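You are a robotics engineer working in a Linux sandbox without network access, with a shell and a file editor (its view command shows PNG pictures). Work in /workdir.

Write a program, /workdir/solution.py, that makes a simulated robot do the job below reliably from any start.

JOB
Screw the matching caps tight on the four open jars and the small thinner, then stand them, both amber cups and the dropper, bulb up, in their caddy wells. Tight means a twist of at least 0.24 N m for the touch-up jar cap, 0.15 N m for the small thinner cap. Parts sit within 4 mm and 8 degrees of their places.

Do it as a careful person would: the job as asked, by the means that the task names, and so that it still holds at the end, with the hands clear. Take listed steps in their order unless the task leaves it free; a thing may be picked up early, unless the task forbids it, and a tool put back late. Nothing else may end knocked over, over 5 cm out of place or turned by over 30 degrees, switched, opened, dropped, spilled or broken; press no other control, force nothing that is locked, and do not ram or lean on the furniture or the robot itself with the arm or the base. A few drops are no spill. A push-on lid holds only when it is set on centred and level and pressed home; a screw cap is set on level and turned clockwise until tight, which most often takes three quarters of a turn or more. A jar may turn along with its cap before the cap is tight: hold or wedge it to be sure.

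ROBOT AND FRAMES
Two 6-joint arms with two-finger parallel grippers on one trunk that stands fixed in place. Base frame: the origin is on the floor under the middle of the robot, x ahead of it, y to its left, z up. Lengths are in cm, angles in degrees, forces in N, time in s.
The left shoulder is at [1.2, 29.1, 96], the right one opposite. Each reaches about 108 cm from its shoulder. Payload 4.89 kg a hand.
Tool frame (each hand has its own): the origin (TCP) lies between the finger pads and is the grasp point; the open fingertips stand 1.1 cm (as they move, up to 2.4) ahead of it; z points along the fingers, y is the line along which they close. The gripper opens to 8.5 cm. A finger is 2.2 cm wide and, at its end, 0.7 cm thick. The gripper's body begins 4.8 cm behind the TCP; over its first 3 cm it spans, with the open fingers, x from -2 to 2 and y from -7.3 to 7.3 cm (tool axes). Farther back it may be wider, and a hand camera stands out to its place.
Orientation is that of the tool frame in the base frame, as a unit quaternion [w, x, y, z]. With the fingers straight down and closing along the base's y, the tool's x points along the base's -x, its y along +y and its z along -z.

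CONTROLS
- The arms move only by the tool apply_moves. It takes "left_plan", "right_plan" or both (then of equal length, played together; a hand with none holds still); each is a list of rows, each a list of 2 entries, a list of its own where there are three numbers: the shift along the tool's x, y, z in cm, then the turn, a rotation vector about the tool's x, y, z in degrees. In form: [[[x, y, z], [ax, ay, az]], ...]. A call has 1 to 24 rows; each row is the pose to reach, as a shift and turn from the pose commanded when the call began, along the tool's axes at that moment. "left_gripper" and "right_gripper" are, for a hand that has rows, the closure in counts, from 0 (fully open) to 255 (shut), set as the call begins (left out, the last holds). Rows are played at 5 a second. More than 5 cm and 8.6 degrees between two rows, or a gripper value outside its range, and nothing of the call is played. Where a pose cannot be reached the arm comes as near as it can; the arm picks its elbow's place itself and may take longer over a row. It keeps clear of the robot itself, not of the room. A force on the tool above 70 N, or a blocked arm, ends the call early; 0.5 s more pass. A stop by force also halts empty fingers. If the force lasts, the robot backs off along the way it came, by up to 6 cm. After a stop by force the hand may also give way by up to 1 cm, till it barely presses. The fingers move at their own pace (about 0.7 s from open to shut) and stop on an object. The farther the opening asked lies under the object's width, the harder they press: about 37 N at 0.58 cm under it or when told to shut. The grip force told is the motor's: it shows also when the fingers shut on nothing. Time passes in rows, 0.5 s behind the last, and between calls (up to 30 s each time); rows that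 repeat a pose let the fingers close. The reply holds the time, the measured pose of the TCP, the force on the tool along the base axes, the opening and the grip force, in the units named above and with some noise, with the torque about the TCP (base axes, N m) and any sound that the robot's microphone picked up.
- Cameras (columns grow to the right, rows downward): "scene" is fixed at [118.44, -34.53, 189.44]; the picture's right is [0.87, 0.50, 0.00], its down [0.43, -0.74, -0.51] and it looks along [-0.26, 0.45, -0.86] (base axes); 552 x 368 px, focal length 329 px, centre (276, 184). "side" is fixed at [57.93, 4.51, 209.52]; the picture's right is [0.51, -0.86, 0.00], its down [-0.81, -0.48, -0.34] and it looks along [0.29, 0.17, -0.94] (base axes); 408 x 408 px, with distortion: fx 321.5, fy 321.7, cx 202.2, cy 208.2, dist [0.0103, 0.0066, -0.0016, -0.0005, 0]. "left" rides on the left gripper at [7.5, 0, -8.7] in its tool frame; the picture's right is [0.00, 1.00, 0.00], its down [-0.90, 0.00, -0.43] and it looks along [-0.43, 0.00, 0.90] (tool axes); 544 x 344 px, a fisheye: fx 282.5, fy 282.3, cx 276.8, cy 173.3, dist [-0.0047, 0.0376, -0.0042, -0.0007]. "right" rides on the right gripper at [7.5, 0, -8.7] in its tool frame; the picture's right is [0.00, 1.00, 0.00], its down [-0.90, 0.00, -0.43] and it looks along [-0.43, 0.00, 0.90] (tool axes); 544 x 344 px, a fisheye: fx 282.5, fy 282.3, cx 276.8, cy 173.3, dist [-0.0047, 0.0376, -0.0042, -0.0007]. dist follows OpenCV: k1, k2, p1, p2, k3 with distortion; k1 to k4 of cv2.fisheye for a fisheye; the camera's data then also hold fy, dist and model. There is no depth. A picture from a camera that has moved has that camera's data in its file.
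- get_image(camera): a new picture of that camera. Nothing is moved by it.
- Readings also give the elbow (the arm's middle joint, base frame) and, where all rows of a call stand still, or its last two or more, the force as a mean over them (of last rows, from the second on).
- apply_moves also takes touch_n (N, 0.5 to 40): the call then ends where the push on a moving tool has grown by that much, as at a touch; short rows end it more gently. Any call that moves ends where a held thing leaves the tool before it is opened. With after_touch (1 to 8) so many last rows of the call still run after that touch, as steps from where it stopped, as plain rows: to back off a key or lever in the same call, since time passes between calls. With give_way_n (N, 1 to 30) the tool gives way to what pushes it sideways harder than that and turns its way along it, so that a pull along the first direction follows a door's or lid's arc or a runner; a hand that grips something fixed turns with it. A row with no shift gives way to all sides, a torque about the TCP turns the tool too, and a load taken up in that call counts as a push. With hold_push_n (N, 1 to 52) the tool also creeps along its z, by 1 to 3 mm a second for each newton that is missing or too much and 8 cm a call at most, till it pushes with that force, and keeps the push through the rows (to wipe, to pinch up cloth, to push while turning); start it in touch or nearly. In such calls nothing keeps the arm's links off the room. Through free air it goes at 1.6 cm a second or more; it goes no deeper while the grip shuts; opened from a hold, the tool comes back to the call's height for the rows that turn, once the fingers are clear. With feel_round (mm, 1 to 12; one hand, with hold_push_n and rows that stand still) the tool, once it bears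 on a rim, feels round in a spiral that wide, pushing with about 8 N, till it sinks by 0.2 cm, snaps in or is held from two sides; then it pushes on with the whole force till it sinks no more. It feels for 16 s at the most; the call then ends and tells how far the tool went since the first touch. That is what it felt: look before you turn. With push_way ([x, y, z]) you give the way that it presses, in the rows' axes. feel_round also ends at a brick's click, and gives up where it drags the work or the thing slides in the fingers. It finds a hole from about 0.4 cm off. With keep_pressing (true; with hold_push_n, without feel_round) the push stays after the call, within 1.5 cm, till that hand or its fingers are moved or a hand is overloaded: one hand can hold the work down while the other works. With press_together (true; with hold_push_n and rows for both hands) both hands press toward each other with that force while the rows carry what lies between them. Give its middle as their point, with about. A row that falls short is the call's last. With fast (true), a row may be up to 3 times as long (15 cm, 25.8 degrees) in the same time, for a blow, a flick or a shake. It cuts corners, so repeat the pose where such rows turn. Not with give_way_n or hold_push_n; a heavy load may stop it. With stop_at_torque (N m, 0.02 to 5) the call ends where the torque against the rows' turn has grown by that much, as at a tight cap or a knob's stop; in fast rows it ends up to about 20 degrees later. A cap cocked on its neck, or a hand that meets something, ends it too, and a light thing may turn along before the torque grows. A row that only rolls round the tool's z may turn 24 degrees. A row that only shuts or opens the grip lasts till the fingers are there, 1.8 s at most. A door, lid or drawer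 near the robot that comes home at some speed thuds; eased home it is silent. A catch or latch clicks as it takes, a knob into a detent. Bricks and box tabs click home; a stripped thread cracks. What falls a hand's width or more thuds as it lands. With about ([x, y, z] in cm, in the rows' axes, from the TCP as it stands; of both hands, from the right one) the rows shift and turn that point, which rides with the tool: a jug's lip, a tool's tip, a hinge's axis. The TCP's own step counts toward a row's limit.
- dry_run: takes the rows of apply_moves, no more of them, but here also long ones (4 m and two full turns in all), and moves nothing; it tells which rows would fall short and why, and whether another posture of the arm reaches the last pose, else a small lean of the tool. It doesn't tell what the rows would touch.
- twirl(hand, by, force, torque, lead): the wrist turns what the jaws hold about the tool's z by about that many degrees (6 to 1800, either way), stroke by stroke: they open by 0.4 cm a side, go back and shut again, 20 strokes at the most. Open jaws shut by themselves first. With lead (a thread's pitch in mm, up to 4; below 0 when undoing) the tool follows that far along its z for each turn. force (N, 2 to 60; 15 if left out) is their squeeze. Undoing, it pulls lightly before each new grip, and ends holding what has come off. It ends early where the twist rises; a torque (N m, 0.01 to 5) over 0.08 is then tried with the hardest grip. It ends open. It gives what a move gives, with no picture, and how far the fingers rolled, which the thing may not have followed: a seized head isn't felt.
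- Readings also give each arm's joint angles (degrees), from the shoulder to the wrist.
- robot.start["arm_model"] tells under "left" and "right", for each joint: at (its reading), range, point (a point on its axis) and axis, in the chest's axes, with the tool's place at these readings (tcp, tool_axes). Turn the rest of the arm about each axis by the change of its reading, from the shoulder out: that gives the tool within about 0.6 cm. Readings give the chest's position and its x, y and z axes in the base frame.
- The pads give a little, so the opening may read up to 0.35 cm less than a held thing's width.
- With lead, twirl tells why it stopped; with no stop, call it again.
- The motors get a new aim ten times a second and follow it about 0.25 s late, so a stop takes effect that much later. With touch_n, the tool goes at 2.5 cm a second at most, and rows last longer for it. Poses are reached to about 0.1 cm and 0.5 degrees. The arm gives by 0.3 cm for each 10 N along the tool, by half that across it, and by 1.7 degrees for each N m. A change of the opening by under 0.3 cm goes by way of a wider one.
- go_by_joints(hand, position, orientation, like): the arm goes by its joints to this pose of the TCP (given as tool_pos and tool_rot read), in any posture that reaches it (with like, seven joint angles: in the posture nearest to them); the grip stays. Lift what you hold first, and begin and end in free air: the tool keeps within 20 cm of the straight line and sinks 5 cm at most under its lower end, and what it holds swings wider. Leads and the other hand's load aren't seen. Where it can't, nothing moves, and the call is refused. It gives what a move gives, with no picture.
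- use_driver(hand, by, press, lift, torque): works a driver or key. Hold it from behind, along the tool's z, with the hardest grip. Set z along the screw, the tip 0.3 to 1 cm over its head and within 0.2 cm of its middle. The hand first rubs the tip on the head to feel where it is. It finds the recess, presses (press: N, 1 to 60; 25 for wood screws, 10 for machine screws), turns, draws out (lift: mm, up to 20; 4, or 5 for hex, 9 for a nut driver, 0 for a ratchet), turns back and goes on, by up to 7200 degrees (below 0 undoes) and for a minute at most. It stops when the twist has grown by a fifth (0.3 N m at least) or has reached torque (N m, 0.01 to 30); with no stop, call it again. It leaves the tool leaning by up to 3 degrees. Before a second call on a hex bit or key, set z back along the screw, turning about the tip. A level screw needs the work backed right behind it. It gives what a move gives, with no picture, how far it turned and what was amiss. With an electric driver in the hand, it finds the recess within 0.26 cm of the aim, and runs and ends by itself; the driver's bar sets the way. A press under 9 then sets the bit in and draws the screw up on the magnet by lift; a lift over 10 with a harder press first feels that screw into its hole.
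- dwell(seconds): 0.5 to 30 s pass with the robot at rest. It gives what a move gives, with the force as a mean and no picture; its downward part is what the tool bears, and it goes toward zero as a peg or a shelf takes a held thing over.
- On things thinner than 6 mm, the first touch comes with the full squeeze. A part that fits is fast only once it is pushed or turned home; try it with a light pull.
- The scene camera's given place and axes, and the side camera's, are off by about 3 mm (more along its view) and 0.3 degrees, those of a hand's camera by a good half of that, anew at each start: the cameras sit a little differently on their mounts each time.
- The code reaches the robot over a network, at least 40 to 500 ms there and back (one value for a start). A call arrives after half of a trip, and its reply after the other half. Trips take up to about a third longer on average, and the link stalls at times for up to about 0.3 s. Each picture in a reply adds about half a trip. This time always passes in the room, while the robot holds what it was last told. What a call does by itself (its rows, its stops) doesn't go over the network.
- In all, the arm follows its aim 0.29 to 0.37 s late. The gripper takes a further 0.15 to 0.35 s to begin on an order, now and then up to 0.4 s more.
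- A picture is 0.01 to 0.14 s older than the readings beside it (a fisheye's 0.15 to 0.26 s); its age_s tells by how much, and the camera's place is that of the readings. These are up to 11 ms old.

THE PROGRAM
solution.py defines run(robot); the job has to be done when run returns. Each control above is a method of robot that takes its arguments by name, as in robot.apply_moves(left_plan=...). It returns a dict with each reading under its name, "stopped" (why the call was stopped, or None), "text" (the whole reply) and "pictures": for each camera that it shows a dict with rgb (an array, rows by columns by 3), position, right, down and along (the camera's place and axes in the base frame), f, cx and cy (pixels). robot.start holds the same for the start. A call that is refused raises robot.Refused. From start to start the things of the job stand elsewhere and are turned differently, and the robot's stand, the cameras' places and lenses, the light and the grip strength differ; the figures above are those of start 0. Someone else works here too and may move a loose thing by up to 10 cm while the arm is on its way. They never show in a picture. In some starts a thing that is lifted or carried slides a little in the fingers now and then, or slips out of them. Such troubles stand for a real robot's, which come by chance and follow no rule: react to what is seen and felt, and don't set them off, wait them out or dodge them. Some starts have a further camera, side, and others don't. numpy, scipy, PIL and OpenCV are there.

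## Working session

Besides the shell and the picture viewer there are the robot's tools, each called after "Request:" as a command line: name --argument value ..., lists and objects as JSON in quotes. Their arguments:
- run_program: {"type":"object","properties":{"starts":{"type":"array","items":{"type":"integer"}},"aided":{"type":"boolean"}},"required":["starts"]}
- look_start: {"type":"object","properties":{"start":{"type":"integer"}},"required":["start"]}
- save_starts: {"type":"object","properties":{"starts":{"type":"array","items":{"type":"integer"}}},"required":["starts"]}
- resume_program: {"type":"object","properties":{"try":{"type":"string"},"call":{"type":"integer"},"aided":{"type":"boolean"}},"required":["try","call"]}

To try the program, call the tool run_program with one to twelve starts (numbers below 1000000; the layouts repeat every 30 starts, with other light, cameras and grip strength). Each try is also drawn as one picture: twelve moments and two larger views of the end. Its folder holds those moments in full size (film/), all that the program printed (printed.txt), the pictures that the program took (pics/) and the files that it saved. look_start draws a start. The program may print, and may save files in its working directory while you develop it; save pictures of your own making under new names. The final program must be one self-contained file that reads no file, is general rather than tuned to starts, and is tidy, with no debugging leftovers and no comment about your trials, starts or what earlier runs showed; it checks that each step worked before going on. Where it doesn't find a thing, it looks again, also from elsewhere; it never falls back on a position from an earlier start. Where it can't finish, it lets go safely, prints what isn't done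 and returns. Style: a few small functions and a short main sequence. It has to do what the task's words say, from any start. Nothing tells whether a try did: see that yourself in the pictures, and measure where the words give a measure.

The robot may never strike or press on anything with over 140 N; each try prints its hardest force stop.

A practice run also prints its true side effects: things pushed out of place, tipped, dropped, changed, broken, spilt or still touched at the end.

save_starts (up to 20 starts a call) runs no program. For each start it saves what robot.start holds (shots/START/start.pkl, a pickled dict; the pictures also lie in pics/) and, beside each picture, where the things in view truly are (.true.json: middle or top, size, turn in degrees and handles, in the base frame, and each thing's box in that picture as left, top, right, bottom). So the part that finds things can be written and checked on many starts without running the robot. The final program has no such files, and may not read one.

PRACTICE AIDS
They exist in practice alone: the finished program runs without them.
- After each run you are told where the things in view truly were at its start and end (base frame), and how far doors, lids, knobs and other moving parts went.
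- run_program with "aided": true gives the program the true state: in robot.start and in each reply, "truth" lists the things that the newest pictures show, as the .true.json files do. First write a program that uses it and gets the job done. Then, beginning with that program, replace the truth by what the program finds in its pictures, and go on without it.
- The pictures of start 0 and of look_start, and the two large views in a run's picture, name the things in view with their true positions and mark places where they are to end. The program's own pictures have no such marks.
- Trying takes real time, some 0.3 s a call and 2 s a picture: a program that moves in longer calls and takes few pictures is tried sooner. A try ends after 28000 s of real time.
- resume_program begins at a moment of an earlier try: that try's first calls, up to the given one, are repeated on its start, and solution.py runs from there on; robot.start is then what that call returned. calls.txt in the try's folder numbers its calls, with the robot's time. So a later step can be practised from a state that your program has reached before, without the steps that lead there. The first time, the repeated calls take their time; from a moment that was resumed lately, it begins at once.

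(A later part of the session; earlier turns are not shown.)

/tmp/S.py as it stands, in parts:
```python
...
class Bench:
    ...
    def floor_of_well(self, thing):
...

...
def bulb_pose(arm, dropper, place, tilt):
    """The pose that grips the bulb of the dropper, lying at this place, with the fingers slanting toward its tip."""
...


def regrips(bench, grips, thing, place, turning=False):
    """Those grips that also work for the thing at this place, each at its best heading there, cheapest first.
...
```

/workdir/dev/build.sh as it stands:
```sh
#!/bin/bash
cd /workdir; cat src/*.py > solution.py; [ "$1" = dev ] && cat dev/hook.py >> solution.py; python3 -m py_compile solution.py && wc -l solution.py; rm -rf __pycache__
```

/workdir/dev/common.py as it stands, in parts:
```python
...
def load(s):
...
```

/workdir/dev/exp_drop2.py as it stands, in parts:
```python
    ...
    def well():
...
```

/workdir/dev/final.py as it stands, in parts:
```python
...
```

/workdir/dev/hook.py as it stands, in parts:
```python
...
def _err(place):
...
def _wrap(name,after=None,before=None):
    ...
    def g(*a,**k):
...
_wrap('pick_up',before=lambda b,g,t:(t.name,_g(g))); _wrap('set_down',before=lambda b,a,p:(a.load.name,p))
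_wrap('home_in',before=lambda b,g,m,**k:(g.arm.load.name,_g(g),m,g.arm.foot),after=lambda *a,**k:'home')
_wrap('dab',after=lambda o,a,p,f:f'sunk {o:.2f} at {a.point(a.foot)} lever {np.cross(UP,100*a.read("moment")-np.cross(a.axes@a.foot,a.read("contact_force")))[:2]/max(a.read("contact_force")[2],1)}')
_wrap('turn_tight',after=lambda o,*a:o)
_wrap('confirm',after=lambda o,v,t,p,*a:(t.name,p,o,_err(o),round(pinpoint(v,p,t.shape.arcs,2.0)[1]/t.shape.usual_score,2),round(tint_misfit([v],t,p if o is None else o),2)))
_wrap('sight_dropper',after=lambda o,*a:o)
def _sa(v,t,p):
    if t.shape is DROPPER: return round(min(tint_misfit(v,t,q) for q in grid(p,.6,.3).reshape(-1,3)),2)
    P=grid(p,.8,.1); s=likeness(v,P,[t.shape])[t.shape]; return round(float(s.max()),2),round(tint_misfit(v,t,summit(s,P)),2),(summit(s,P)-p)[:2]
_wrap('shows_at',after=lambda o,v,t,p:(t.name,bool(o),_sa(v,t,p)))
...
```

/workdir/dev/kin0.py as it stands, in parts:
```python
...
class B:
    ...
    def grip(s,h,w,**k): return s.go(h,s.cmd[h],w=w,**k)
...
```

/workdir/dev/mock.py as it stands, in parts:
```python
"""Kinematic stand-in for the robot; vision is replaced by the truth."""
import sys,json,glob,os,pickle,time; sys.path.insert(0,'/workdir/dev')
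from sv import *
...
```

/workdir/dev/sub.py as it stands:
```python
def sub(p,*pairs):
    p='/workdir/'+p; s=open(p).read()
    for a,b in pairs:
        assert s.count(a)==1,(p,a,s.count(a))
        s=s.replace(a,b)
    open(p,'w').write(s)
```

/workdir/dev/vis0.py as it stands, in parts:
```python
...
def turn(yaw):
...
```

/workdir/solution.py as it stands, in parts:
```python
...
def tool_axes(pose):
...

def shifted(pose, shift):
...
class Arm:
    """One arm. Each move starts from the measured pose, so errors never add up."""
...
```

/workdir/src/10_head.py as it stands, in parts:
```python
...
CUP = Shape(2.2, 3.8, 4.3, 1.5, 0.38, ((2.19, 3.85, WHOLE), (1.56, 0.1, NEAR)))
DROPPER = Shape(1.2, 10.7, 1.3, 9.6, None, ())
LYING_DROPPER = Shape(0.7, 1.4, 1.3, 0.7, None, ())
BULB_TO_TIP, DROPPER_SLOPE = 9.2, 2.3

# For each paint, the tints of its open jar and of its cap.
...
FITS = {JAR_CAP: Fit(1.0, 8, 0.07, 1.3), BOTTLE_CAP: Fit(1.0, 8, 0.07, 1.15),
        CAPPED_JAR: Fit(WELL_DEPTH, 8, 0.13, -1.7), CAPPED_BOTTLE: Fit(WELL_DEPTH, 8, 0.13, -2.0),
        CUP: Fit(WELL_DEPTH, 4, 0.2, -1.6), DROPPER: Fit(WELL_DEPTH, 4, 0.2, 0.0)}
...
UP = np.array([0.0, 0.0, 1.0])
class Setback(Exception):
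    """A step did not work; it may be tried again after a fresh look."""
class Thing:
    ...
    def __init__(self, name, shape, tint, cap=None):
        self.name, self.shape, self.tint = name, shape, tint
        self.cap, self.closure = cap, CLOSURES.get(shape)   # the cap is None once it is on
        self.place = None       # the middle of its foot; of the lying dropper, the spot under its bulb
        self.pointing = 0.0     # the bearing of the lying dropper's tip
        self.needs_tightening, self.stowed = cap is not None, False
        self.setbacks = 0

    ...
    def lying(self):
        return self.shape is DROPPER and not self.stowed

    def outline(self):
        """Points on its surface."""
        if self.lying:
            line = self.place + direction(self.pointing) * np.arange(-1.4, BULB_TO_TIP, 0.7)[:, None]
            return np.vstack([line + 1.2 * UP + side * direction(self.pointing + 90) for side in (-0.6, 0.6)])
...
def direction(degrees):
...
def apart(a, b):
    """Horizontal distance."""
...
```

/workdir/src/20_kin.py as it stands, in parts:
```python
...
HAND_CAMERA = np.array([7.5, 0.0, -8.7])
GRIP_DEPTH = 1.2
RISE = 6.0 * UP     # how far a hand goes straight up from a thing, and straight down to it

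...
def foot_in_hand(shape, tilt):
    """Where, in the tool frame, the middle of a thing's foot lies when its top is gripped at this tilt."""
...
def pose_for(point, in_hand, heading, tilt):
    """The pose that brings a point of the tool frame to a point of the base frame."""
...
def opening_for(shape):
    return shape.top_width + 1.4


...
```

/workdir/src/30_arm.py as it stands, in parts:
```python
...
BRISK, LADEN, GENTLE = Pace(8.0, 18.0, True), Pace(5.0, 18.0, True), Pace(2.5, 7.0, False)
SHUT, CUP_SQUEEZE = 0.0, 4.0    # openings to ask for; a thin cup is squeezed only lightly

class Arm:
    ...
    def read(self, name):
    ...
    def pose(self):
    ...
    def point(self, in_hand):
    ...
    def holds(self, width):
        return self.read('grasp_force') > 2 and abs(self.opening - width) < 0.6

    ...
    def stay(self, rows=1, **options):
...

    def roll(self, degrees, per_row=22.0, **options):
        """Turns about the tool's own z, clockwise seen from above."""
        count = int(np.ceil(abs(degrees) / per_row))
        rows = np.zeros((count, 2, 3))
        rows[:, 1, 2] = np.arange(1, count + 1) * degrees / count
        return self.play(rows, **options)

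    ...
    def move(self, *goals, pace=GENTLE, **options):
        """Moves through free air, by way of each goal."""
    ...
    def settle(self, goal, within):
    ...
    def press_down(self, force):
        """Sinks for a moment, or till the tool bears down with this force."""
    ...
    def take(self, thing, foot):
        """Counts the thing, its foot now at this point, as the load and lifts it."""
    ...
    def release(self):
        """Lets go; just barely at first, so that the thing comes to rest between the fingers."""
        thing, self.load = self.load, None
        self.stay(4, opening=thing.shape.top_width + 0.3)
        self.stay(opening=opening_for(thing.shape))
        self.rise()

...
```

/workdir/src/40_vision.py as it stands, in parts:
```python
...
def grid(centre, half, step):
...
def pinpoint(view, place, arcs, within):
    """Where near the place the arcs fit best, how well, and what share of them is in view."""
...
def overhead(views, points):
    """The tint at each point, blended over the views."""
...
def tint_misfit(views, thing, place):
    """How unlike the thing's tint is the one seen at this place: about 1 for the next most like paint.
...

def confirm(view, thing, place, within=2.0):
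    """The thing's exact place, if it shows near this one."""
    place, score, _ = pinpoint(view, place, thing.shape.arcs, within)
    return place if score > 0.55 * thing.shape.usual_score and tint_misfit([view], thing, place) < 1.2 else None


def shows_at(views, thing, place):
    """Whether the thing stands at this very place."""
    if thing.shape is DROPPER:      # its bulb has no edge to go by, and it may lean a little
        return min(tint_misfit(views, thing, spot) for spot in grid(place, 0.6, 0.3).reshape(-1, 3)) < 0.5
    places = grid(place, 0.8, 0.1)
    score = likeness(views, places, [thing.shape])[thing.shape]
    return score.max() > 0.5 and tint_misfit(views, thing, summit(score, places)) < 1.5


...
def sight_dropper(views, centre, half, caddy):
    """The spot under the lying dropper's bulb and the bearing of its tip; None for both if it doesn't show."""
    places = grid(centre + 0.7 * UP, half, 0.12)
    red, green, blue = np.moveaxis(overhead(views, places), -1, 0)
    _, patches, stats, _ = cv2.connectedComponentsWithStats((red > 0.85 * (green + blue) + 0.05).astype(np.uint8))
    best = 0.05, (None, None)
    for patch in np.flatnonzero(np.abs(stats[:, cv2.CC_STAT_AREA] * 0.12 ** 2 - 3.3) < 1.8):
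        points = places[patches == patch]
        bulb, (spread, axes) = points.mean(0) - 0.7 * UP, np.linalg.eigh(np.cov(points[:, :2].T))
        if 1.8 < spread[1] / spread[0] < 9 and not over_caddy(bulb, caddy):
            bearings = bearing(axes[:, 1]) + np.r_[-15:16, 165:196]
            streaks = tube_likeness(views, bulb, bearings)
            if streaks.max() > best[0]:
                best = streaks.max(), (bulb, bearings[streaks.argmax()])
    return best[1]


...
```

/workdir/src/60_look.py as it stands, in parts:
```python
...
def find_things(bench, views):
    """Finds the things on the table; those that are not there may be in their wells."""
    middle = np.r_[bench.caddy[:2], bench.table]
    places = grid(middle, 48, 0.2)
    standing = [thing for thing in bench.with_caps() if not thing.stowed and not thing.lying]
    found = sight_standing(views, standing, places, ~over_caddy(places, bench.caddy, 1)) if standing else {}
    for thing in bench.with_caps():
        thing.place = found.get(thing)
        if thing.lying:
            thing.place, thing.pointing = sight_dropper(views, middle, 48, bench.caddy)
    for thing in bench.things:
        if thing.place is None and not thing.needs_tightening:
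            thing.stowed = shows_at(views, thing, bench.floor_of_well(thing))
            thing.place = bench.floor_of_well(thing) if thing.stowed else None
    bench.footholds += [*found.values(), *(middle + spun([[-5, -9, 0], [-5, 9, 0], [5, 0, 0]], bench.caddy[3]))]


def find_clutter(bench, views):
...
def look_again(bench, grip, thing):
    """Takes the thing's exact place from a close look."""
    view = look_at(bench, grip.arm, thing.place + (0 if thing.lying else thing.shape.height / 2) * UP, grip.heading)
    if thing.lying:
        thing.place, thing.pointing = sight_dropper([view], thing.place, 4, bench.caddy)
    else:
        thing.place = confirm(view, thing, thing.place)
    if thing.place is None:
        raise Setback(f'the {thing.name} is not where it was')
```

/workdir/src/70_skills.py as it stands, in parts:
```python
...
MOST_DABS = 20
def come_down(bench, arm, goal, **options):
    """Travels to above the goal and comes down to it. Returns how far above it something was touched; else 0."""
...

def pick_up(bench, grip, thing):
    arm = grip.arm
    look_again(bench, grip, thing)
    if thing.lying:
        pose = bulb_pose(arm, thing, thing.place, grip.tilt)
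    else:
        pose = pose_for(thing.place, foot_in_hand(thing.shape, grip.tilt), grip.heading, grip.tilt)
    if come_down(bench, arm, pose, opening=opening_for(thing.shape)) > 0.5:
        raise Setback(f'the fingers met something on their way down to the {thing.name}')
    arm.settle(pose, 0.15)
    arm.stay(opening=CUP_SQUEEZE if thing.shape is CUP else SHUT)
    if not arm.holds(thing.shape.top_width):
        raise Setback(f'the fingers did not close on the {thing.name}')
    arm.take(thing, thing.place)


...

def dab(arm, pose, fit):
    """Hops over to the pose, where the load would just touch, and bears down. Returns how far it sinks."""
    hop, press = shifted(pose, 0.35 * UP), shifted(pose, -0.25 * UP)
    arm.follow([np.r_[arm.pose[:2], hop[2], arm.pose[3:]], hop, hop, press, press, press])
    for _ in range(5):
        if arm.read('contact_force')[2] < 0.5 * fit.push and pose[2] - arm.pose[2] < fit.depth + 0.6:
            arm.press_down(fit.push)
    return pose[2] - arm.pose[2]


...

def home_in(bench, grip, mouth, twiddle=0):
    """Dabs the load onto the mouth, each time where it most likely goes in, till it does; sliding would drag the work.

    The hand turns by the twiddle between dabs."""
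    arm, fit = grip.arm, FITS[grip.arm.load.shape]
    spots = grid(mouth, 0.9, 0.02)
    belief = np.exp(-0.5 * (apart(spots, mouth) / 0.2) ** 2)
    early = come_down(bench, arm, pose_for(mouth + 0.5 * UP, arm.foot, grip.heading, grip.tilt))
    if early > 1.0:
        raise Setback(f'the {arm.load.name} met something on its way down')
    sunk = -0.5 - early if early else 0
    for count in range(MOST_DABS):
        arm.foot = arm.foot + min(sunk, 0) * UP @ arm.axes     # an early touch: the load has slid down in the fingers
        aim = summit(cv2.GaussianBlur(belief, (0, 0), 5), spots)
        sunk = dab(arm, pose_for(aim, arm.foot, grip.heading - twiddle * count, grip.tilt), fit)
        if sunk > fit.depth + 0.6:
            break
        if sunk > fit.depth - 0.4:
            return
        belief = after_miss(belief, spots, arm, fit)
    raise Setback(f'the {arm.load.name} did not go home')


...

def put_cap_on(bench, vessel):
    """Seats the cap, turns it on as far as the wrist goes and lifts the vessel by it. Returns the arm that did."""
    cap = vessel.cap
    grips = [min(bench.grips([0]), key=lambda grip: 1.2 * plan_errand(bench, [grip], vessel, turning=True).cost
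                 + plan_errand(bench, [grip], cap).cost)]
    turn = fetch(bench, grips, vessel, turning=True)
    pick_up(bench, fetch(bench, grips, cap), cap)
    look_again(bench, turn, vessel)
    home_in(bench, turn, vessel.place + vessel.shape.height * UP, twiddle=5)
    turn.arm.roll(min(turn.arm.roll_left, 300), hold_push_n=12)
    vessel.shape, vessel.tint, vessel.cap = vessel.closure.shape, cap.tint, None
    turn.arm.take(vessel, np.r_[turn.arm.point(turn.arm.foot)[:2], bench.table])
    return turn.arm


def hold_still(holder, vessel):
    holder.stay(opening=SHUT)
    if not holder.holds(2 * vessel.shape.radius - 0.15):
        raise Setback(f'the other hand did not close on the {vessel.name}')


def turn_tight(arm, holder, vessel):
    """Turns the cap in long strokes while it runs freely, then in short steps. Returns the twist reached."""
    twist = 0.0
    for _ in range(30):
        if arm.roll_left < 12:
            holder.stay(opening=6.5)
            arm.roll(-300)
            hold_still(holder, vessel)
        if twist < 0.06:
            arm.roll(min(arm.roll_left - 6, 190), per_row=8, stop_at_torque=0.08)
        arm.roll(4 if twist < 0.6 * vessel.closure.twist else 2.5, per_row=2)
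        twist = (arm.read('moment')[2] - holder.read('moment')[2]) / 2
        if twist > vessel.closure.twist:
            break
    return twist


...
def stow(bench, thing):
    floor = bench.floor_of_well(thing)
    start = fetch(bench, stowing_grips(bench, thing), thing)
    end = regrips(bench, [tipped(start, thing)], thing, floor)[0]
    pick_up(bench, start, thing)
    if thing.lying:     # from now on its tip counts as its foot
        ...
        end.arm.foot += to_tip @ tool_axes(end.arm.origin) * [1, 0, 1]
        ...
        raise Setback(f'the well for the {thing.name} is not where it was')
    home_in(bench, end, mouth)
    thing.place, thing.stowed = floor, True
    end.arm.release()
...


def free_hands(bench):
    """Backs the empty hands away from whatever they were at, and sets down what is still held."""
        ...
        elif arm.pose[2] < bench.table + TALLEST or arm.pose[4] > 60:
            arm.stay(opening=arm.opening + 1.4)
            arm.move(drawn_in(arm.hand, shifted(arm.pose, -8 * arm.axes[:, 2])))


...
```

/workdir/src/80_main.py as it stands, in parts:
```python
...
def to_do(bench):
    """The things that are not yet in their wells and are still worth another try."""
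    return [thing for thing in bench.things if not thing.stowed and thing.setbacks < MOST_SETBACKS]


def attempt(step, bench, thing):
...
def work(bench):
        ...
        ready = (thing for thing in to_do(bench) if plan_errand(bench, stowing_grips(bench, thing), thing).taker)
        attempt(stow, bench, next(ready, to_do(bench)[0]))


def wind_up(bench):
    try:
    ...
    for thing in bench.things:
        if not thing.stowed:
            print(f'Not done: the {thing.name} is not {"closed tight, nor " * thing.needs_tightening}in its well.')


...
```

```bash
cd /workdir; cp -r src dev/src_013; cat > /tmp/ed.py <<'E'
import sys; sys.path.insert(0,'/workdir/dev')
from sub import sub
sub('src/10_head.py',
("""        self.pointing = 0.0     # the bearing of the lying dropper's tip
""","""        self.pointing = 0.0     # the bearing of the lying dropper's tip
        self.lean = 0 * UP      # how far the standing dropper's bulb is off the plumb line
"""),
("""        return self.shape is DROPPER and not self.stowed
""","""        return self.shape is DROPPER and not self.stowed

    @property
    def done(self):
        return self.stowed and np.linalg.norm(self.lean) < MOST_LEAN
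"""),
("BULB_TO_TIP, DROPPER_SLOPE = 9.2, 2.3\n","BULB_TO_TIP, DROPPER_SLOPE, MOST_LEAN = 9.2, 2.3, 0.62\n"))
sub('src/30_arm.py',
("SHUT, CUP_SQUEEZE = 0.0, 4.0 ","SHUT, CUP_SQUEEZE = 0.0, 3.9 "),
("self.read('grasp_force') > 2 and","self.read('grasp_force') > 1 and"),
("""    def roll(self, degrees""","""    def squeeze(self, opening):
        \"\"\"Closes the fingers; the order is repeated if it is cut short.\"\"\"
        for _ in range(3):
            if not self.stay(opening=opening):
                return

    def roll(self, degrees"""),
("""        thing, self.load = self.load, None
        self.stay(4, opening=thing.shape.top_width + 0.3)
        self.stay(opening=opening_for(thing.shape))
""","""        width, self.load = self.opening, None
        self.stay(4, opening=width + 0.35)
        self.stay(opening=width + ELBOW_ROOM)
"""))
sub('src/20_kin.py',
("GRIP_DEPTH = 1.2\n","GRIP_DEPTH, ELBOW_ROOM = 1.2, 1.4    # how far the fingertips reach down a thing, and open beyond its width\n"),
("    return shape.top_width + 1.4\n","    return shape.top_width + ELBOW_ROOM\n"))
sub('src/40_vision.py',
('''def confirm(view, thing, place, within=2.0):
    """The thing's exact place, if it shows near this one."""
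    place, score, _ = pinpoint(view, place, thing.shape.arcs, within)
    return place if score > 0.55 * thing.shape.usual_score and tint_misfit([view], thing, place) < 1.2 else None
''','''def confirm(view, thing):
    """A better value for the thing's place; None if it does not show there, or shows far better nearby."""
    (place, score, _), (_, rival, _) = (pinpoint(view, thing.place, thing.shape.arcs, within) for within in (0.4, 2.0))
    if score > max(0.55 * thing.shape.usual_score, 0.8 * rival) and tint_misfit([view], thing, place) < 1.2:
        return (place + thing.place) / 2
    return None


def bulb_patches(views, centre, half):
    """The points of each level patch around the centre that has the colour and about the size of the dropper's bulb."""
    places = grid(centre, half, 0.12)
    red, green, blue = np.moveaxis(overhead(views, places), -1, 0)
    _, patches, stats, _ = cv2.connectedComponentsWithStats((red > 0.85 * (green + blue) + 0.05).astype(np.uint8))
    areas = stats[:, cv2.CC_STAT_AREA] * 0.12 ** 2
    return [places[patches == patch] for patch in np.flatnonzero((areas > 1.2) & (areas < 5.1))]


def sight_lean(views, foot):
    """How far the bulb of the dropper that stands here is off the plumb line; None if it doesn't show."""
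    plumb = foot + BULB_TO_TIP * UP
    return min((points.mean(0) - plumb for points in bulb_patches(views, plumb, 3)), key=np.linalg.norm, default=None)
'''),
("""    if thing.shape is DROPPER:      # its bulb has no edge to go by, and it may lean a little
        return min(tint_misfit(views, thing, spot) for spot in grid(place, 0.6, 0.3).reshape(-1, 3)) < 0.5
""","""    if thing.shape is DROPPER:
        return sight_lean(views, place) is not None
"""),
("""    places = grid(centre + 0.7 * UP, half, 0.12)
    red, green, blue = np.moveaxis(overhead(views, places), -1, 0)
    _, patches, stats, _ = cv2.connectedComponentsWithStats((red > 0.85 * (green + blue) + 0.05).astype(np.uint8))
    best = 0.05, (None, None)
    for patch in np.flatnonzero(np.abs(stats[:, cv2.CC_STAT_AREA] * 0.12 ** 2 - 3.3) < 1.8):
        points = places[patches == patch]
""","""    best = 0.05, (None, None)
    for points in bulb_patches(views, centre + 0.7 * UP, half):
"""))
sub('src/60_look.py',
("thing.place = confirm(view, thing, thing.place)","thing.place = confirm(view, thing)"),
("""            thing.place = bench.floor_of_well(thing) if thing.stowed else None
""","""            thing.place = bench.floor_of_well(thing) if thing.stowed else None
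        if thing.shape is DROPPER:
            thing.lean = sight_lean(views, thing.place) if thing.stowed else 0 * UP
"""))
sub('src/70_skills.py',
("""def pick_up(bench, grip, thing):
    arm = grip.arm
    look_again""","""def grasp(bench, arm, pose, thing):
    if come_down(bench, arm, pose, opening=opening_for(thing.shape) + 2 * np.linalg.norm(thing.lean)) > 0.5:
        raise Setback(f'the fingers met something on their way down to the {thing.name}')
    arm.settle(pose, 0.15)
    arm.squeeze(CUP_SQUEEZE if thing.shape is CUP else SHUT)
    if not arm.holds(thing.shape.top_width):
        raise Setback(f'the fingers did not close on the {thing.name}')


def pick_up(bench, grip, thing):
    look_again"""),
("""bulb_pose(arm, thing, thing.place, grip.tilt)""","""bulb_pose(grip.arm, thing, thing.place, grip.tilt)"""),
("""    if come_down(bench, arm, pose, opening=opening_for(thing.shape)) > 0.5:
        raise Setback(f'the fingers met something on their way down to the {thing.name}')
    arm.settle(pose, 0.15)
    arm.stay(opening=CUP_SQUEEZE if thing.shape is CUP else SHUT)
    if not arm.holds(thing.shape.top_width):
        raise Setback(f'the fingers did not close on the {thing.name}')
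    arm.take(thing, thing.place)
""","""    grasp(bench, grip.arm, pose, thing)
    grip.arm.take(thing, thing.place)
"""),
("""def dab(arm, pose, fit):""",'''def feel_down(bench, grip, point, height):
    """Lowers the load's foot toward a point, down to this height over it. Returns whether it touched.

    A touch tells how far the load has slid up or down in the fingers."""
    arm = grip.arm
    short = come_down(bench, arm, pose_for(point + height * UP, arm.foot, grip.heading, grip.tilt))
    if short + height > 1.3:
        raise Setback(f'the {arm.load.name} met something on its way down')
    if short:
        arm.foot = arm.foot - (short + height) * UP @ arm.axes
    return bool(short)


def dab(arm, pose, fit):'''),
("pose[2] - arm.pose[2] < fit.depth + 0.6:","pose[2] - arm.pose[2] < fit.depth + 0.9:"),
("def home_in(bench, grip, mouth, twiddle=0):","def home_in(grip, mouth, twiddle=0):"),
("""    spots = grid(mouth, 0.9, 0.02)
    belief = np.exp(-0.5 * (apart(spots, mouth) / 0.2) ** 2)
    early = come_down(bench, arm, pose_for(mouth + 0.5 * UP, arm.foot, grip.heading, grip.tilt))
    if early > 1.0:
        raise Setback(f'the {arm.load.name} met something on its way down')
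    sunk = -0.5 - early if early else 0
    for count in range(MOST_DABS):
        arm.foot = arm.foot + min(sunk, 0) * UP @ arm.axes     # an early touch: the load has slid down in the fingers
""","""    spots = grid(mouth, 1.1, 0.02)
    belief = (1 + (apart(spots, mouth) / 0.4) ** 2) ** -2
    for count in range(MOST_DABS):
"""),
("""        if sunk > fit.depth + 0.6:
            break
        if sunk > fit.depth - 0.4:
            return
""","""        if sunk > fit.depth + 0.9:
            break
        if sunk > 0.6 * fit.depth:
            return
        arm.foot = arm.foot + min(sunk, 0) * UP @ arm.axes     # an early touch: the load has slid down in the fingers
"""),
('''def put_cap_on(bench, vessel):
''','''def seat_cap(bench, turn, vessel):
    """Sets the held cap on the neck. It first touches down off centre, where it cannot go on, to feel the rim."""
    arm, cap, mouth = turn.arm, vessel.cap, vessel.place + vessel.shape.height * UP
    if not feel_down(bench, turn, mouth + 0.5 * direction(turn.heading + 90), -1.0):
        raise Setback(f'the {vessel.name} is not where it was')
    home_in(turn, mouth, twiddle=5)
    seat, arm.foot = mouth - FITS[cap.shape].depth * UP, foot_in_hand(cap.shape, 0)
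    if np.linalg.norm(arm.point(arm.foot) - seat) > 0.4:    # it has slid in the fingers and would not turn true
        arm.release()
        grasp(bench, arm, pose_for(seat, arm.foot, turn.heading, 0), cap)
        arm.load = cap


def start_thread(arm):
    """Turns the seated cap as far as the wrist goes. It sinks meanwhile if the thread has taken."""
    arm.press_down(12)
    height, angle = arm.pose[2], min(arm.roll_left, 300)
    arm.roll(angle, hold_push_n=12)
    if arm.pose[2] > height - 0.1:
        arm.roll(-angle, hold_push_n=4)
        raise Setback(f'the {arm.load.name} did not take the thread')


def put_cap_on(bench, vessel):
'''),
("Seats the cap, turns it on as far as the wrist goes and lifts the vessel by it.","Screws the cap on loosely and lifts the vessel by it."),
("""    home_in(bench, turn, vessel.place + vessel.shape.height * UP, twiddle=5)
    turn.arm.roll(min(turn.arm.roll_left, 300), hold_push_n=12)
""","""    seat_cap(bench, turn, vessel)
    start_thread(turn.arm)
"""),
("    holder.stay(opening=SHUT)\n","    holder.squeeze(SHUT)\n"),
("""        twist = (arm.read('moment')[2] - holder.read('moment')[2]) / 2
""","""        if apart(arm.read('contact_force'), holder.read('contact_force')) / 2 > 9:
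            raise Setback(f'the {vessel.name} does not turn true between the hands')
        twist = (arm.read('moment')[2] - holder.read('moment')[2]) / 2
"""),
("    home_in(bench, end, mouth)\n","    feel_down(bench, end, mouth, 0.5)\n    home_in(end, mouth)\n"),
('''def free_hands(bench):''','''def straighten(bench, dropper):
    """Takes the dropper, which leans in its well, by the bulb and swings it upright."""
    grips = regrips(bench, bench.grips(), dropper, dropper.place)
    if not grips:
        raise Setback(f'no hand gets at the {dropper.name}')
    _, arm, tilt, heading = grips[0]
    pivot, in_hand = dropper.place + UP, foot_in_hand(DROPPER._replace(height=BULB_TO_TIP - 0.8), tilt)
    slant = np.degrees(dropper.lean @ direction(heading) / (BULB_TO_TIP - 1))
    grasp(bench, arm, pose_for(pivot, in_hand, heading, tilt - slant), dropper)
    arm.move(pose_for(pivot + 0.15 * UP, in_hand, heading, tilt))
    arm.release()
    dropper.lean = 0 * UP


def free_hands(bench):'''),
("arm.stay(opening=arm.opening + 1.4)","arm.stay(opening=arm.opening + ELBOW_ROOM)"))
sub('src/80_main.py',
('''    """The things that are not yet in their wells and are still worth another try."""
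    return [thing for thing in bench.things if not thing.stowed and''','''    """The things that do not yet stand right in their wells and are still worth another try."""
    return [thing for thing in bench.things if not thing.done and'''),
("""        attempt(stow, bench, next(ready, to_do(bench)[0]))
""","""        thing = next(ready, to_do(bench)[0])
        attempt(straighten if thing.stowed else stow, bench, thing)
"""),
("""        if not thing.stowed:
            print(f'Not done: the {thing.name} is not {"closed tight, nor " * thing.needs_tightening}in its well.')
""","""        if thing.needs_tightening:
            print(f'Not done: the {thing.name} is not closed tight.')
        if not thing.done:
            print(f'Not done: the {thing.name} does not stand upright in its well.')
"""))
sub('dev/hook.py',
("_wrap('home_in',before=lambda b,g,m,**k:","_wrap('feel_down',after=lambda o,b,g,p,h:(o,g.arm.foot)); _wrap('straighten',before=lambda b,t:t.lean); _wrap('grasp',before=lambda b,a,p,t:t.name); _wrap('sight_lean',after=lambda o,*a:o)\n_wrap('home_in',before=lambda g,m,**k:"),
("_wrap('confirm',after=lambda o,v,t,p,*a:(t.name,p,o,_err(o),round(pinpoint(v,p,t.shape.arcs,2.0)[1]/t.shape.usual_score,2),round(tint_misfit([v],t,p if o is None else o),2)))",
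 "_wrap('confirm',after=lambda o,v,t:(t.name,t.place,o,_err(o),[round(pinpoint(v,t.place,t.shape.arcs,w)[1]/t.shape.usual_score,2) for w in (.4,2)],round(tint_misfit([v],t,t.place if o is None else o),2)))"),
("    if t.shape is DROPPER: return round(min(tint_misfit(v,t,q) for q in grid(p,.6,.3).reshape(-1,3)),2)\n","    if t.shape is DROPPER: return None\n"))
E
python3 /tmp/ed.py && dev/build.sh dev; cat dev/mock.py; cat dev/det6.py | head -30
```

```text
1315 solution.py
"""Kinematic stand-in for the robot; vision is replaced by the truth."""
import sys,json,glob,os,pickle,time; sys.path.insert(0,'/workdir/dev')
from sv import *
from scipy.spatial.transform import Rotation
def layout(s):
    best={}
    for f in glob.glob(f'/workdir/shots/{s}/pics/*.true.json'):
        by={}
        for t in json.load(open(f))['things']: by.setdefault(t['name'],[]).append(t)
        for n,l in by.items():
            old=best.get(n,[])
            a,b=(l,old) if len(l)>len(old) else (old,l)
            best[n]=a+[t for t in b if t['centre'] not in [u['centre'] for u in a]]
    return label(sum(best.values(),[])),pickle.load(open(f'/workdir/shots/{s}/start.pkl','rb'))
class Mock:
    class Refused(Exception): pass
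    def __init__(m,S,s,rng):
        m.S=S; m.rng=rng; T,st=layout(s); m.T=T; m.clock=0; m.notes=[]; m.pics=0; m.calls=0; m.minclear=(9,'')
        c=T['caddy']; m.caddy=np.r_[c['centre'][:2],76.4,c['yaw']+90]
        m.things={}
        for t in S.things_of_the_job():
            for u in filter(None,(t,t.cap)):
                u.place=np.r_[T[u.name]['centre'][:2],74.]; m.things[u.name]=u
        d=m.things['dropper']; d.pointing=T['dropper']['yaw']+96.3; d.place=d.place-3.9*S.direction(d.pointing)
        m.pose={h:np.r_[st[h+'_tool_pos'],0,0.] for h in S.MIRROR}; m.w={h:8.5 for h in S.MIRROR}; m.held={h:None for h in S.MIRROR}; m.F={h:np.zeros(3) for h in S.MIRROR}; m.M={h:np.zeros(3) for h in S.MIRROR}; m.g={h:0 for h in S.MIRROR}
        m.turned={}; m.start={**m.readings(),'pictures':{'scene':0,'left':0,'right':0}}; m.tilts=[]
    def readings(m):
        r={'clock':m.clock,'stopped':None,'text':''}
        for h,p in m.pose.items():
            q=Rotation.from_matrix(m.S.tool_axes(p)).as_quat()
            r.update({h+'_tool_pos':p[:3].copy(),h+'_tool_rot':np.roll(q,1),h+'_contact_force':m.F[h],h+'_moment':m.M[h],h+'_gripper_width':m.w[h],h+'_grasp_force':m.g[h],h+'_joint angles':[m.S.MIRROR[h]*p[3],0,0,0,0,0,0]})
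        return r
    def get_image(m,camera): m.pics+=1; m.clock+=.4; return {'pictures':{camera:camera}}
    def support(m,t,foot):
        S=m.S
        for v in m.things.values():
            if v.cap is t and v.place is not None and S.apart(v.place,foot)<3:
                d=S.apart(v.place,foot); return v.place[2]+v.shape.height-(1.0 if d<.09 else 0), 1.3*(v.place-foot)/max(d,1e-6)*[1,1,0]
        if S.over_caddy(foot,m.caddy) and t.name in S.WELLS and not t.cap:
            w=S.well_at(m.caddy,t.name); d=S.apart(w,foot); return 76.4-(1.85 if d<.22 else 0), S.FITS[t.shape].lever*(w-foot)/max(d,1e-6)*[1,1,0]
        return 74.,np.zeros(3)
    def apply_moves(m,**k):
        S=m.S; h='left' if 'left_plan' in k else 'right'; o='right' if h=='left' else 'left'; rows=np.array(k[h+'_plan']); m.calls+=1
        assert 1<=len(rows)<=24
        d=np.diff(np.vstack([np.zeros((1,2,3)),rows]),axis=0); f=3 if k.get('fast') else 1
        Rs=Rotation.from_rotvec(np.vstack([np.zeros(3),rows[:,1]]),degrees=True); da=np.degrees((Rs[:-1].inv()*Rs[1:]).magnitude())
        rollonly=not rows[:,0].any() and not rows[:,1,:2].any()
        if np.linalg.norm(d[:,0],axis=1).max()>5*f or da.max()>(24 if rollonly else 8.6*f): m.notes.append(f'REFUSED {np.linalg.norm(d[:,0],axis=1).max()} {da.max()}'); raise m.Refused('row')
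        m.clock+=.85+(np.maximum(.2,np.linalg.norm(d[:,0],axis=1)/2.5).sum() if 'touch_n' in k else .2*len(rows))
        p0=m.pose[h].copy(); A=S.tool_axes(p0); p0[:3]-=m.F[h]@A*[.015,.015,.03]@A.T; m.F[h]=np.zeros(3); m.M[h]=np.zeros(3); stopped=None
        if h+'_gripper' in k:
            want=8.52-k[h+'_gripper']/30; m.clock+=.6
            if m.held[h] and want>m.w[h]+.2:
                t,foot=m.held[h]; t.place=m.pose[h][:3]+A@foot; t.place=t.place-(9.2*S.direction(t.pointing)+.33*S.UP if t.lying and not S.over_caddy(t.place,m.caddy) else 0); m.held[h]=None; t.stowed=bool(S.over_caddy(t.place,m.caddy))
                if abs(t.place[2]-m.support(t,t.place)[0])>.4: m.notes.append(f'DROP {t.name} {t.place}')
            m.w[h],m.g[h]=want,0
            if want<4.1 and want not in (3.52,) and (want<.2 or abs(want-4)<.03):
                if p0[4]>70: m.w[h],m.g[h]=2*m.held[o][0].shape.radius-.15,30
                for t in m.things.values():
                    sh=S.LYING_DROPPER if t.lying else t.shape
                    if t.place is not None and np.linalg.norm(p0[:3]+A@S.foot_in_hand(sh,round(p0[4]))-t.place)<.9 and (want<.2 or sh is S.CUP):
                        foot=t.place+(9.2*S.direction(t.pointing)+.33*S.UP if t.lying else 0)
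                        m.held[h]=t,(foot-p0[:3])@A*[1,0,1]; t.place=None; m.w[h],m.g[h]=sh.top_width,30; m.tilts.append(round(p0[4]))
        noise=np.r_[m.rng.normal(0,.05,2),0]*(rows[:,0].any())
        for sh,tu in rows:
            R=A@Rotation.from_rotvec(tu,degrees=True).as_matrix(); last=m.pose[h]
            p=np.r_[p0[:3]+A@sh+noise,S.wrapped(S.bearing([R[1,1],-R[0,1]]),last[3]),S.bearing([-R[2,2],-R[2,0]])]
            if 'hold_push_n' in k: p[2]-=1.
            span,_,el,bend,aside,roll=S.posture(h,p)
            if span>81.6 or abs(roll)>174 or el>150 or abs(aside)>75: m.notes.append(f'UNREACH {h} {p} {span:.1f} {roll:.0f} {el:.0f} {aside:.0f}')
            if m.held[h]:
                t,foot=m.held[h]; fp=p[:3]+R@foot; z,lev=m.support(t,fp)
                if 'hold_push_n' in k and tu.any() and t.shape in (S.JAR_CAP,S.BOTTLE_CAP):
                    v=[v for v in m.things.values() if v.cap is t][0]; m.things.pop(t.name); v.cap=None; v.shape=v.closure.shape; m.held[h]=v,foot+[0,0,z-74]; v.place=None; m.turned[v.name]=0; t=v; fp[2]-=z-74; z=74
                if fp[2]<z:
                    push=k.get('hold_push_n',min((z-fp[2])*33,70)); p[2]+=z-fp[2]
                    if 'touch_n' in k: stopped='touch'
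                    else: m.F[h]=np.array([0,0,push]); m.M[h]=np.cross(R@foot+lev,m.F[h])/100
                if t.name in m.turned and tu.any() and rollonly and ('hold_push_n' in k or m.g[o]):
                    m.turned[t.name]+=last[3]-p[3]; tw=max(0,(m.turned[t.name]-430)/25*.4); m.M[h][2]=tw; m.M[o][2]=-tw
                    if tw>k.get('stop_at_torque',9): stopped='torque'
            m.pose[h]=p
            pts=[t.outline() for t in m.things.values() if t.place is not None and np.linalg.norm(p[:2]+(S.tool_axes(p)@S.foot_in_hand(S.LYING_DROPPER if t.lying else t.shape,round(p[4]/5)*5 if abs(p[4])<60 else 0))[:2]-t.place[:2])>2.2 and not (t.shape is S.DROPPER and t.stowed)]
            if pts:
                pts=np.vstack(pts); c=S.clearance(p,m.w[h],pts)
                if m.held[h] and not m.held[h][0].lying:
                    t,foot=m.held[h]; fp=p[:3]+R@foot; hi=pts[pts[:,2]>fp[2]-.3]
                    if len(hi): c=min(c,S.apart(hi,fp).min()-t.shape.radius)
                m.minclear=min(m.minclear,(round(c,2),f'{h} {p}'))
            gap=np.linalg.norm(p[:3]-m.pose[o][:3])
            if gap<17 and p[4]<20 and m.pose[o][4]<20: m.notes.append(f'HANDS NEAR {gap:.0f} {p} {m.pose[o]}')
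            if stopped: break
        return {**m.readings(),'stopped':stopped}
def trial(s,verbose=False,real=None):
    S=lib(); rng=np.random.default_rng(s); m=Mock(S,s,rng); e=lambda: np.r_[rng.normal(0,.08,2),0]
    realclutter=S.find_clutter
    S.View=lambda *a:None; S.spot_caddy=lambda *a:(1,m.caddy); S.calibrate=lambda v,r,mo,n:(m.caddy,mo,99)
    S.sight_standing=lambda v,things,p,a:{t:m.things[t.name].place+e() for t in things if not m.things[t.name].stowed}
    S.sight_dropper=lambda *a:(m.things['dropper'].place+e(),m.things['dropper'].pointing)
    S.confirm=lambda v,t,p:m.things[t.name].place+e(); S.shows_at=lambda v,t,p:m.things[t.name].stowed
    S.sight_wells=lambda v,c,n,w:{n[0]:S.well_at(c,n[0])+e()}
    S.find_clutter=(lambda b,v:realclutter(b,real)) if real else lambda b,v:None
    carries=[]; _sd=S.set_down; _pe=S.fetch
    def fetch(b,g,t,turning=False):
        er=S.plan_errand(b,g,t,turning)
        if er.carrier: carries.append(f"{t.name.split()[0][:3]}{'C' if 'cap' in t.name else 'V' if t.cap else 'S'}")
        return _pe(b,g,t,turning)
    S.fetch=fetch
    t0=time.time(); S.run(m)
    print(s,f'sim {m.clock:.0f}s calls {m.calls} pics {m.pics} cpu {time.time()-t0:.0f}','stowed',sum(t.stowed for t in m.things.values()),'carries',' '.join(carries),'tilts',[t for t in m.tilts if t],'clear',m.minclear if m.minclear[0]<.2 else m.minclear[0],len(m.notes),m.notes[:2],flush=True)
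if __name__=='__main__':
    if sys.argv[1]=='real':
        S=lib()
        for name,caddy,views,T,_ in surveys(S): trial(int(name.split('start')[1]),real=views)
    else:
        for s in eval(sys.argv[1]): trial(s)
import sys; sys.path.insert(0,'dev')
from sv import *
import itertools
S=lib(); part=int(sys.argv[1])
for i,(name,caddy,views,T,_) in enumerate(itertools.chain(surveys(S),surveys12(S))):
    if i%2!=part: continue
    things=S.things_of_the_job(); th=[t for t in things if not t.lying]+[t.cap for t in things if t.cap]
    c=np.r_[caddy[:2],caddy[2]-2.4]; places=S.grid(c,48,.2)
    found=S.sight_standing(views,th,places,~S.over_caddy(places,caddy,1))
    err=lambda t,p:min(S.apart(p,T[n]['centre']) for n in ((t.name,) if 'cup' not in t.name else ('first cup','second cup')))
    e={t.name:err(t,p) for t,p in found.items()}
    mis=max((S.tint_misfit(views,t,p),t.name) for t,p in found.items())
    mar=min((S.tint_misfit(views,t,found[u])+S.tint_misfit(views,u,found[t])-S.tint_misfit(views,t,found[t])-S.tint_misfit(views,u,found[u]),t.name,u.name) for t in found for u in found if t.shape is u.shape and t.tint!=u.tint)
    print(name,len(found),f'{max(e.values()):.2f} worst tint {mis[0]:.2f} {mis[1]}; swap margin {mar[0]:.2f}',mar[1:],flush=True)
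```

```bash
cd /workdir; python3 - <<'E'
import sys; sys.path.insert(0,'/workdir/dev')
from sub import sub
sub('src/70_skills.py',("    if arm.pose[2] > height - 0.1:\n","    if not 0.1 < height - arm.pose[2] < 0.6:\n"))
E
cat > dev/inject.py <<'E'


# ---- development: grip things off their proper place without telling the rest of the program
import itertools
_OFF=itertools.cycle(OFFSETS); _CUR=[np.zeros(3)]
_grasp=grasp
def grasp(bench,arm,pose,thing):
    who=[f.name for f in traceback.extract_stack()]
    _CUR[0]=np.zeros(3)
    if 'pick_up' in who and not thing.lying and ('fetch' not in who) and thing.setbacks==0:
        dx,dz=next(_OFF); _CUR[0]=dx*direction(pose[3])+dz*UP; print('INJECT',thing.name,dx,dz)
    if 'seat_cap' in who and not _CUR[1:]:
        _CUR.append(1); pose=shifted(pose,0.6*direction(pose[3])); print('INJECT regrip')
    _grasp(bench,arm,shifted(pose,_CUR[0]),thing)
_take=Arm.take
def _take2(self,thing,foot):
    _take(self,thing,foot+_CUR[0]); _CUR[0]=np.zeros(3)
Arm.take=_take2
_rel=Arm.release; _LEAN=[0]
def _rel2(self):
    if self.load and self.load.shape is DROPPER and not _LEAN[0]:
        _LEAN[0]=1; p=self.pose; w=self.point(self.foot)+1.85*UP
        self.move(pose_for(w+0.1*UP,(w-p[:3])@tool_axes(p),p[3],p[4]-LEAN)); print('INJECT lean')
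    _rel(self)
Arm.release=_rel2
E
dev/build.sh dev; echo "OFFSETS=[(0.6,0),(0,-0.6),(-0.5,0.4),(0,0.55),(-0.6,-0.3),(0.4,0.3),(0.5,-0.5)]; LEAN=5" >> solution.py; cat dev/inject.py >> solution.py; python3 -m py_compile solution.py; rm -rf __pycache__
```

```text
1315 solution.py
```

Request:
run_program --starts '[18,19]' --aided true

```text
start 18: the program ran to its end; ended at 1364 s after 768 calls; force stops 0; side effects: none; picture: runs/017_start18/film.png
truly, at the start (base frame, cm): paint caddy middle [83.8, 3.0, 75.2], turned -90.0 degrees; touch-up jar middle [82.4, 20.1, 76.4], turned 14.0 degrees; touch-up jar middle [88.2, -11.7, 76.4], turned 120.0 degrees; touch-up jar middle [91.2, 19.0, 76.4], turned -107.0 degrees; touch-up jar middle [75.9, 17.3, 76.4], turned 20.0 degrees; small thinner bottle middle [83.0, 30.6, 78.8], turned -96.0 degrees; amber measuring cup middle [89.7, -18.1, 75.9], turned 176.0 degrees; amber measuring cup middle [81.0, -11.8, 75.9], turned -10.0 degrees; paint dropper middle [73.5, 3.2, 74.5], turned -5.0 degrees; touch-up jar cap middle [80.3, -18.3, 74.8], turned -98.0 degrees; touch-up jar cap middle [90.1, -25.0, 74.8], turned -103.0 degrees; touch-up jar cap middle [72.0, -12.0, 74.8], turned -66.0 degrees; touch-up jar cap middle [74.1, -23.9, 74.8], turned 74.0 degrees; small thinner cap middle [80.9, -26.8, 74.8], turned -102.0 degrees
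truly, at the end (base frame, cm): paint caddy middle [83.7, 3.0, 75.2], turned -90.0 degrees; touch-up jar middle [81.5, 10.3, 77.0], turned 126.0 degrees; touch-up jar middle [81.3, 5.4, 77.0], turned -73.0 degrees; touch-up jar middle [81.5, 0.6, 77.0], turned -16.0 degrees; touch-up jar middle [81.4, -4.2, 77.0], turned 167.0 degrees; small thinner bottle middle [86.4, 9.9, 79.4], turned 33.0 degrees; amber measuring cup middle [86.4, -1.4, 76.5], turned -128.0 degrees; amber measuring cup middle [86.4, 4.3, 76.5], turned -10.0 degrees; paint dropper middle [86.8, -5.3, 79.9], turned -8.0 degrees; touch-up jar cap middle [81.5, 10.3, 78.9], turned 27.0 degrees; touch-up jar cap middle [81.3, 5.4, 79.0], turned -141.0 degrees; touch-up jar cap middle [81.5, 0.6, 78.9], turned 105.0 degrees; touch-up jar cap middle [81.4, -4.2, 79.0], turned -111.0 degrees; small thinner cap middle [86.4, 9.9, 83.7], turned 131.0 degrees
truly, parts that move: kitchen scale tare button slides from 0 (shut) to 2 (open) mm: -0 at the start, -0 to -0 on the way, -0 at the end
Setback: the silver cap did not go home.
Setback: the silver jar does not turn true between the hands.
clock 1363.6 surveys 5 dabs 69 twists ['0.41', '0.45', '0.46', '0.44', '0.26']

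start 19: the program ran to its end; ended at 1178 s after 663 calls; force stops 0; side effects: none; picture: runs/017_start19/film.png
truly, at the start (base frame, cm): paint caddy middle [91.1, 10.0, 75.2], turned -86.0 degrees; touch-up jar middle [86.2, 44.6, 76.4], turned -2.0 degrees; touch-up jar middle [94.7, 26.5, 76.4], turned -15.0 degrees; touch-up jar middle [90.0, 36.1, 76.4], turned -155.0 degrees; touch-up jar middle [80.3, 25.0, 76.4], turned -56.0 degrees; small thinner bottle middle [78.3, 18.0, 78.8], turned -140.0 degrees; amber measuring cup middle [88.3, -6.0, 75.9], turned 5.0 degrees; amber measuring cup middle [94.4, -14.8, 75.9], turned -93.0 degrees; paint dropper middle [78.5, 8.2, 74.5], turned -5.0 degrees; touch-up jar cap middle [86.4, -14.7, 74.8], turned -80.0 degrees; touch-up jar cap middle [75.8, -0.4, 74.8], turned -89.0 degrees; touch-up jar cap middle [81.2, -4.5, 74.8], turned -101.0 degrees; touch-up jar cap middle [77.8, -13.1, 74.8], turned -64.0 degrees; small thinner cap middle [86.8, -21.6, 74.8], turned -61.0 degrees; paint stirrer middle [101.4, 45.4, 74.2], turned -92.0 degrees; paint stirrer middle [105.1, 46.4, 74.2], turned -86.0 degrees
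truly, at the end (base frame, cm): paint caddy middle [91.0, 9.9, 75.2], turned -87.0 degrees; touch-up jar middle [88.3, 16.9, 77.0], turned 68.0 degrees; touch-up jar middle [88.5, 12.1, 77.0], turned 70.0 degrees; touch-up jar middle [88.9, 7.4, 77.0], turned -69.0 degrees; touch-up jar middle [88.9, 2.6, 77.0], turned 54.0 degrees; small thinner bottle middle [93.3, 17.0, 79.4], turned 3.0 degrees; amber measuring cup middle [94.0, 5.9, 76.5], turned 12.0 degrees; amber measuring cup middle [93.8, 11.3, 76.5], turned -123.0 degrees; paint dropper middle [94.7, 1.7, 79.9], turned 41.0 degrees; touch-up jar cap middle [88.3, 16.9, 78.9], turned 9.0 degrees; touch-up jar cap middle [88.5, 12.1, 79.0], turned 25.0 degrees; touch-up jar cap middle [88.9, 7.4, 78.9], turned 88.0 degrees; touch-up jar cap middle [88.9, 2.6, 79.0], turned -166.0 degrees; small thinner cap middle [93.3, 17.0, 83.7], turned 163.0 degrees
truly, parts that move: kitchen scale tare button slides from 0 (shut) to 2 (open) mm: -0 at the start, -0 to -0 on the way, -0 at the end
Setback: the fingers did not close on the thinner cap.
clock 1177.7 surveys 4 dabs 54 twists ['0.42', '0.38', '0.25', '0.66', '0.39']
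```

```bash
cd /workdir; for s in 18 19; do echo "== $s"; grep -E "^(INJECT|Setback|<< dab|<< feel_down|>> straighten|<< sight_lean|>> grasp|<< turn_tight)" runs/017_start$s/log.txt | sed -E 's/ cpu.*//; s/<< dab sunk ([-0-9.]+).*/\1/; s/<< feel_down \((True|False), array\((.*)\)\)/fd\1\2/; s/>> grasp /\n G:/; s/ +/ /g' | tr '\n' ' ' | sed 's/INJECT/\nI/g; s/Setback/\nSetback/g' | cut -c1-260; echo; done; python3 dev/final.py 017
```

```text
== 18

I silver cap 0.6 0   G:silver cap fdTrue[-0.12, 0. , 2.85] 0.02 0.02 0.02 0.03 0.02 0.04 0.04 0.04 0.04 0.00 0.01 0.04 0.01 0.02 0.01 0.03 0.03 0.00 0.03 0.01 
Setback: the silver cap did not go home. 
I silver cap 0 -0.6   G:silver cap fdTrue[-0.06, -0. , 2.26] 0.99 
I regrip   G:silver cap 
Setback: the silver jar does not turn true between the hands.   G:silver jar << turn_tight 0.41000000000000003 
I red cap -0.5 0.4   G:red cap fdTrue[-0.12, -0. , 3.27] 0.02 -0.00 -0.00 -0.01 1.00   G:red cap << turn_tight 0.45999999999999996   G:black cap 
I black cap 0 0.55   G:black cap fdTrue[0. , 0. , 3.42] 0.01 0.04 0.04 0.99   G:black cap << turn_tight 0.46499999999999997   G:blue cap 
I blue cap -0.6 -0.3   G:blue cap fdTrue[-0.01, -0. , 2.53] 0.01 0.02 0.00 -0.01 -0.00 0.03 -0.00 0.01 0.03 0.05 0.02 0.02 0.02 0.01 0.02 0.01 0.99   G:blue cap << turn_tight 0.445   G:thinner cap 
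I thinner cap 0.4 0.3   G:thinner cap fdTrue[ 0.08, -0. , 3.12] -0.01 -0.02 0.03 0.01 0.94   G:thinner cap << turn_tight 0.26 
I first cup 0.5 -0.5   G:first cup fdFalse[0.01, 0. , 4.86] 0.92 2.29 
I second cup 0.6 0   G:second cup fdFalse[ 1.04, -0. , 4.9 ] 0.05 1.70   G:dropper fdFalse[ 6.61, -0. , 7.91] 0.75 1.75 
I lean << sight_lean [ 0.43 -0.15 -0. ] 
I blue jar 0 -0.6   G:blue jar fdFalse[ 0.1, -0. , 6.4] 2.41 
I red jar -0.5 0.4   G:red jar fdFalse[-0.07, 0. , 6.29] -0.39 -0.03 1.81   G:silver jar fdFalse[ 0.04, -0. , 6.36] 1.80 
I black jar 0 0.55   G:black jar fdFalse[-0.01, -0. , 6.37] 1.25 
I thinner -0.6 -0.3   G:thinner fdFalse[-0.08, 0. , 11.25] 0.30 0.35 0.34 0.68 2.13 << sight_lean [ 0.9 -0.96 -0. ] << sight_lean [ 0.9 -0.96 -0. ] >> straighten [ 0.9 -0.96 -0. ]   G:dropper << sight_lean [ 0.43 0.15 -0. ] << sight_lean [ 0.43 0.15 -0. ] 

== 19

I silver cap 0.6 0   G:silver cap fdTrue[-0.07, 0. , 2.8 ] 0.02 0.03 0.03 0.01 -0.00 0.03 0.00 0.04 0.05 1.01 
I regrip   G:silver cap << turn_tight 0.42500000000000004   G:blue jar 
I blue cap 0 -0.6   G:blue cap fdTrue[-0.01, 0. , 2.21] 0.03 0.01 0.02 0.02 0.03 1.01   G:blue cap << turn_tight 0.385   G:thinner cap 
Setback: the fingers did not close on the thinner cap.   G:thinner cap 
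I thinner cap -0.5 0.4   G:thinner cap fdTrue[-0.06, 0. , 3.12] 0.01 0.01 0.01 0.03 0.03 0.05 0.96   G:thinner cap << turn_tight 0.25 
I red cap 0 0.55   G:red cap fdTrue[ 0.08, -0. , 3.36] 1.02   G:red cap << turn_tight 0.66   G:black cap 
I black cap -0.6 -0.3   G:black cap fdTrue[0. , 0. , 2.53] 0.00 0.02 0.03 0.03 0.02 0.01 0.03 0.01 0.03 0.03 0.03 0.03 0.04 0.04 0.01 0.05 0.04 0.99   G:black cap << turn_tight 0.39 
I first cup 0.4 0.3   G:first cup fdFalse[ 1.01, -0. , 5. ] 0.09 1.50 
I second cup 0.5 -0.5   G:second cup fdFalse[-3.03, 0. , 4.07] 2.21   G:dropper fdFalse[5.65, 0. , 8.79] 1.86 
I lean << sight_lean [ 0.78 0.37 -0. ] 
I blue jar 0.6 0   G:blue jar fdFalse[1.39, 0. , 6.42] 0.01 1.82 
I red jar 0 -0.6   G:red jar fdFalse[-0.07, 0. , 6.36] 2.43 
I silver jar -0.5 0.4   G:silver jar fdFalse[-0.01, -0. , 6.38] -0.40 0.33 1.80 
I black jar 0 0.55   G:black jar fdFalse[0.03, 0. , 6.36] 1.27   G:thinner fdFalse[ 2.63, 0. , 10.97] 1.80 << sight_lean [ 0.83 0.35 -0. ] << sight_lean [ 0.83 0.35 -0. ] >> straighten [ 0.83 0.35 -0. ]   G:dropper << sight_lean [ 0.53 -0.06 -0. ] << sight_lea

017_start18 caddy [ 0.14 -0.04] blue 0.08/0 red  0.11/0 silv 0.11/0 blac 0.16/0 drop 0.23/3 firs 0.27/0 seco 0.26/0 thin 0.21/0
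017_start19 caddy [0.16 0.15] blue 0.32/0 red  0.09/0 silv 0.21/0 blac 0.21/0 drop 0.24/5 firs 0.25/0 seco 0.13/0 thin 0.29/0
```

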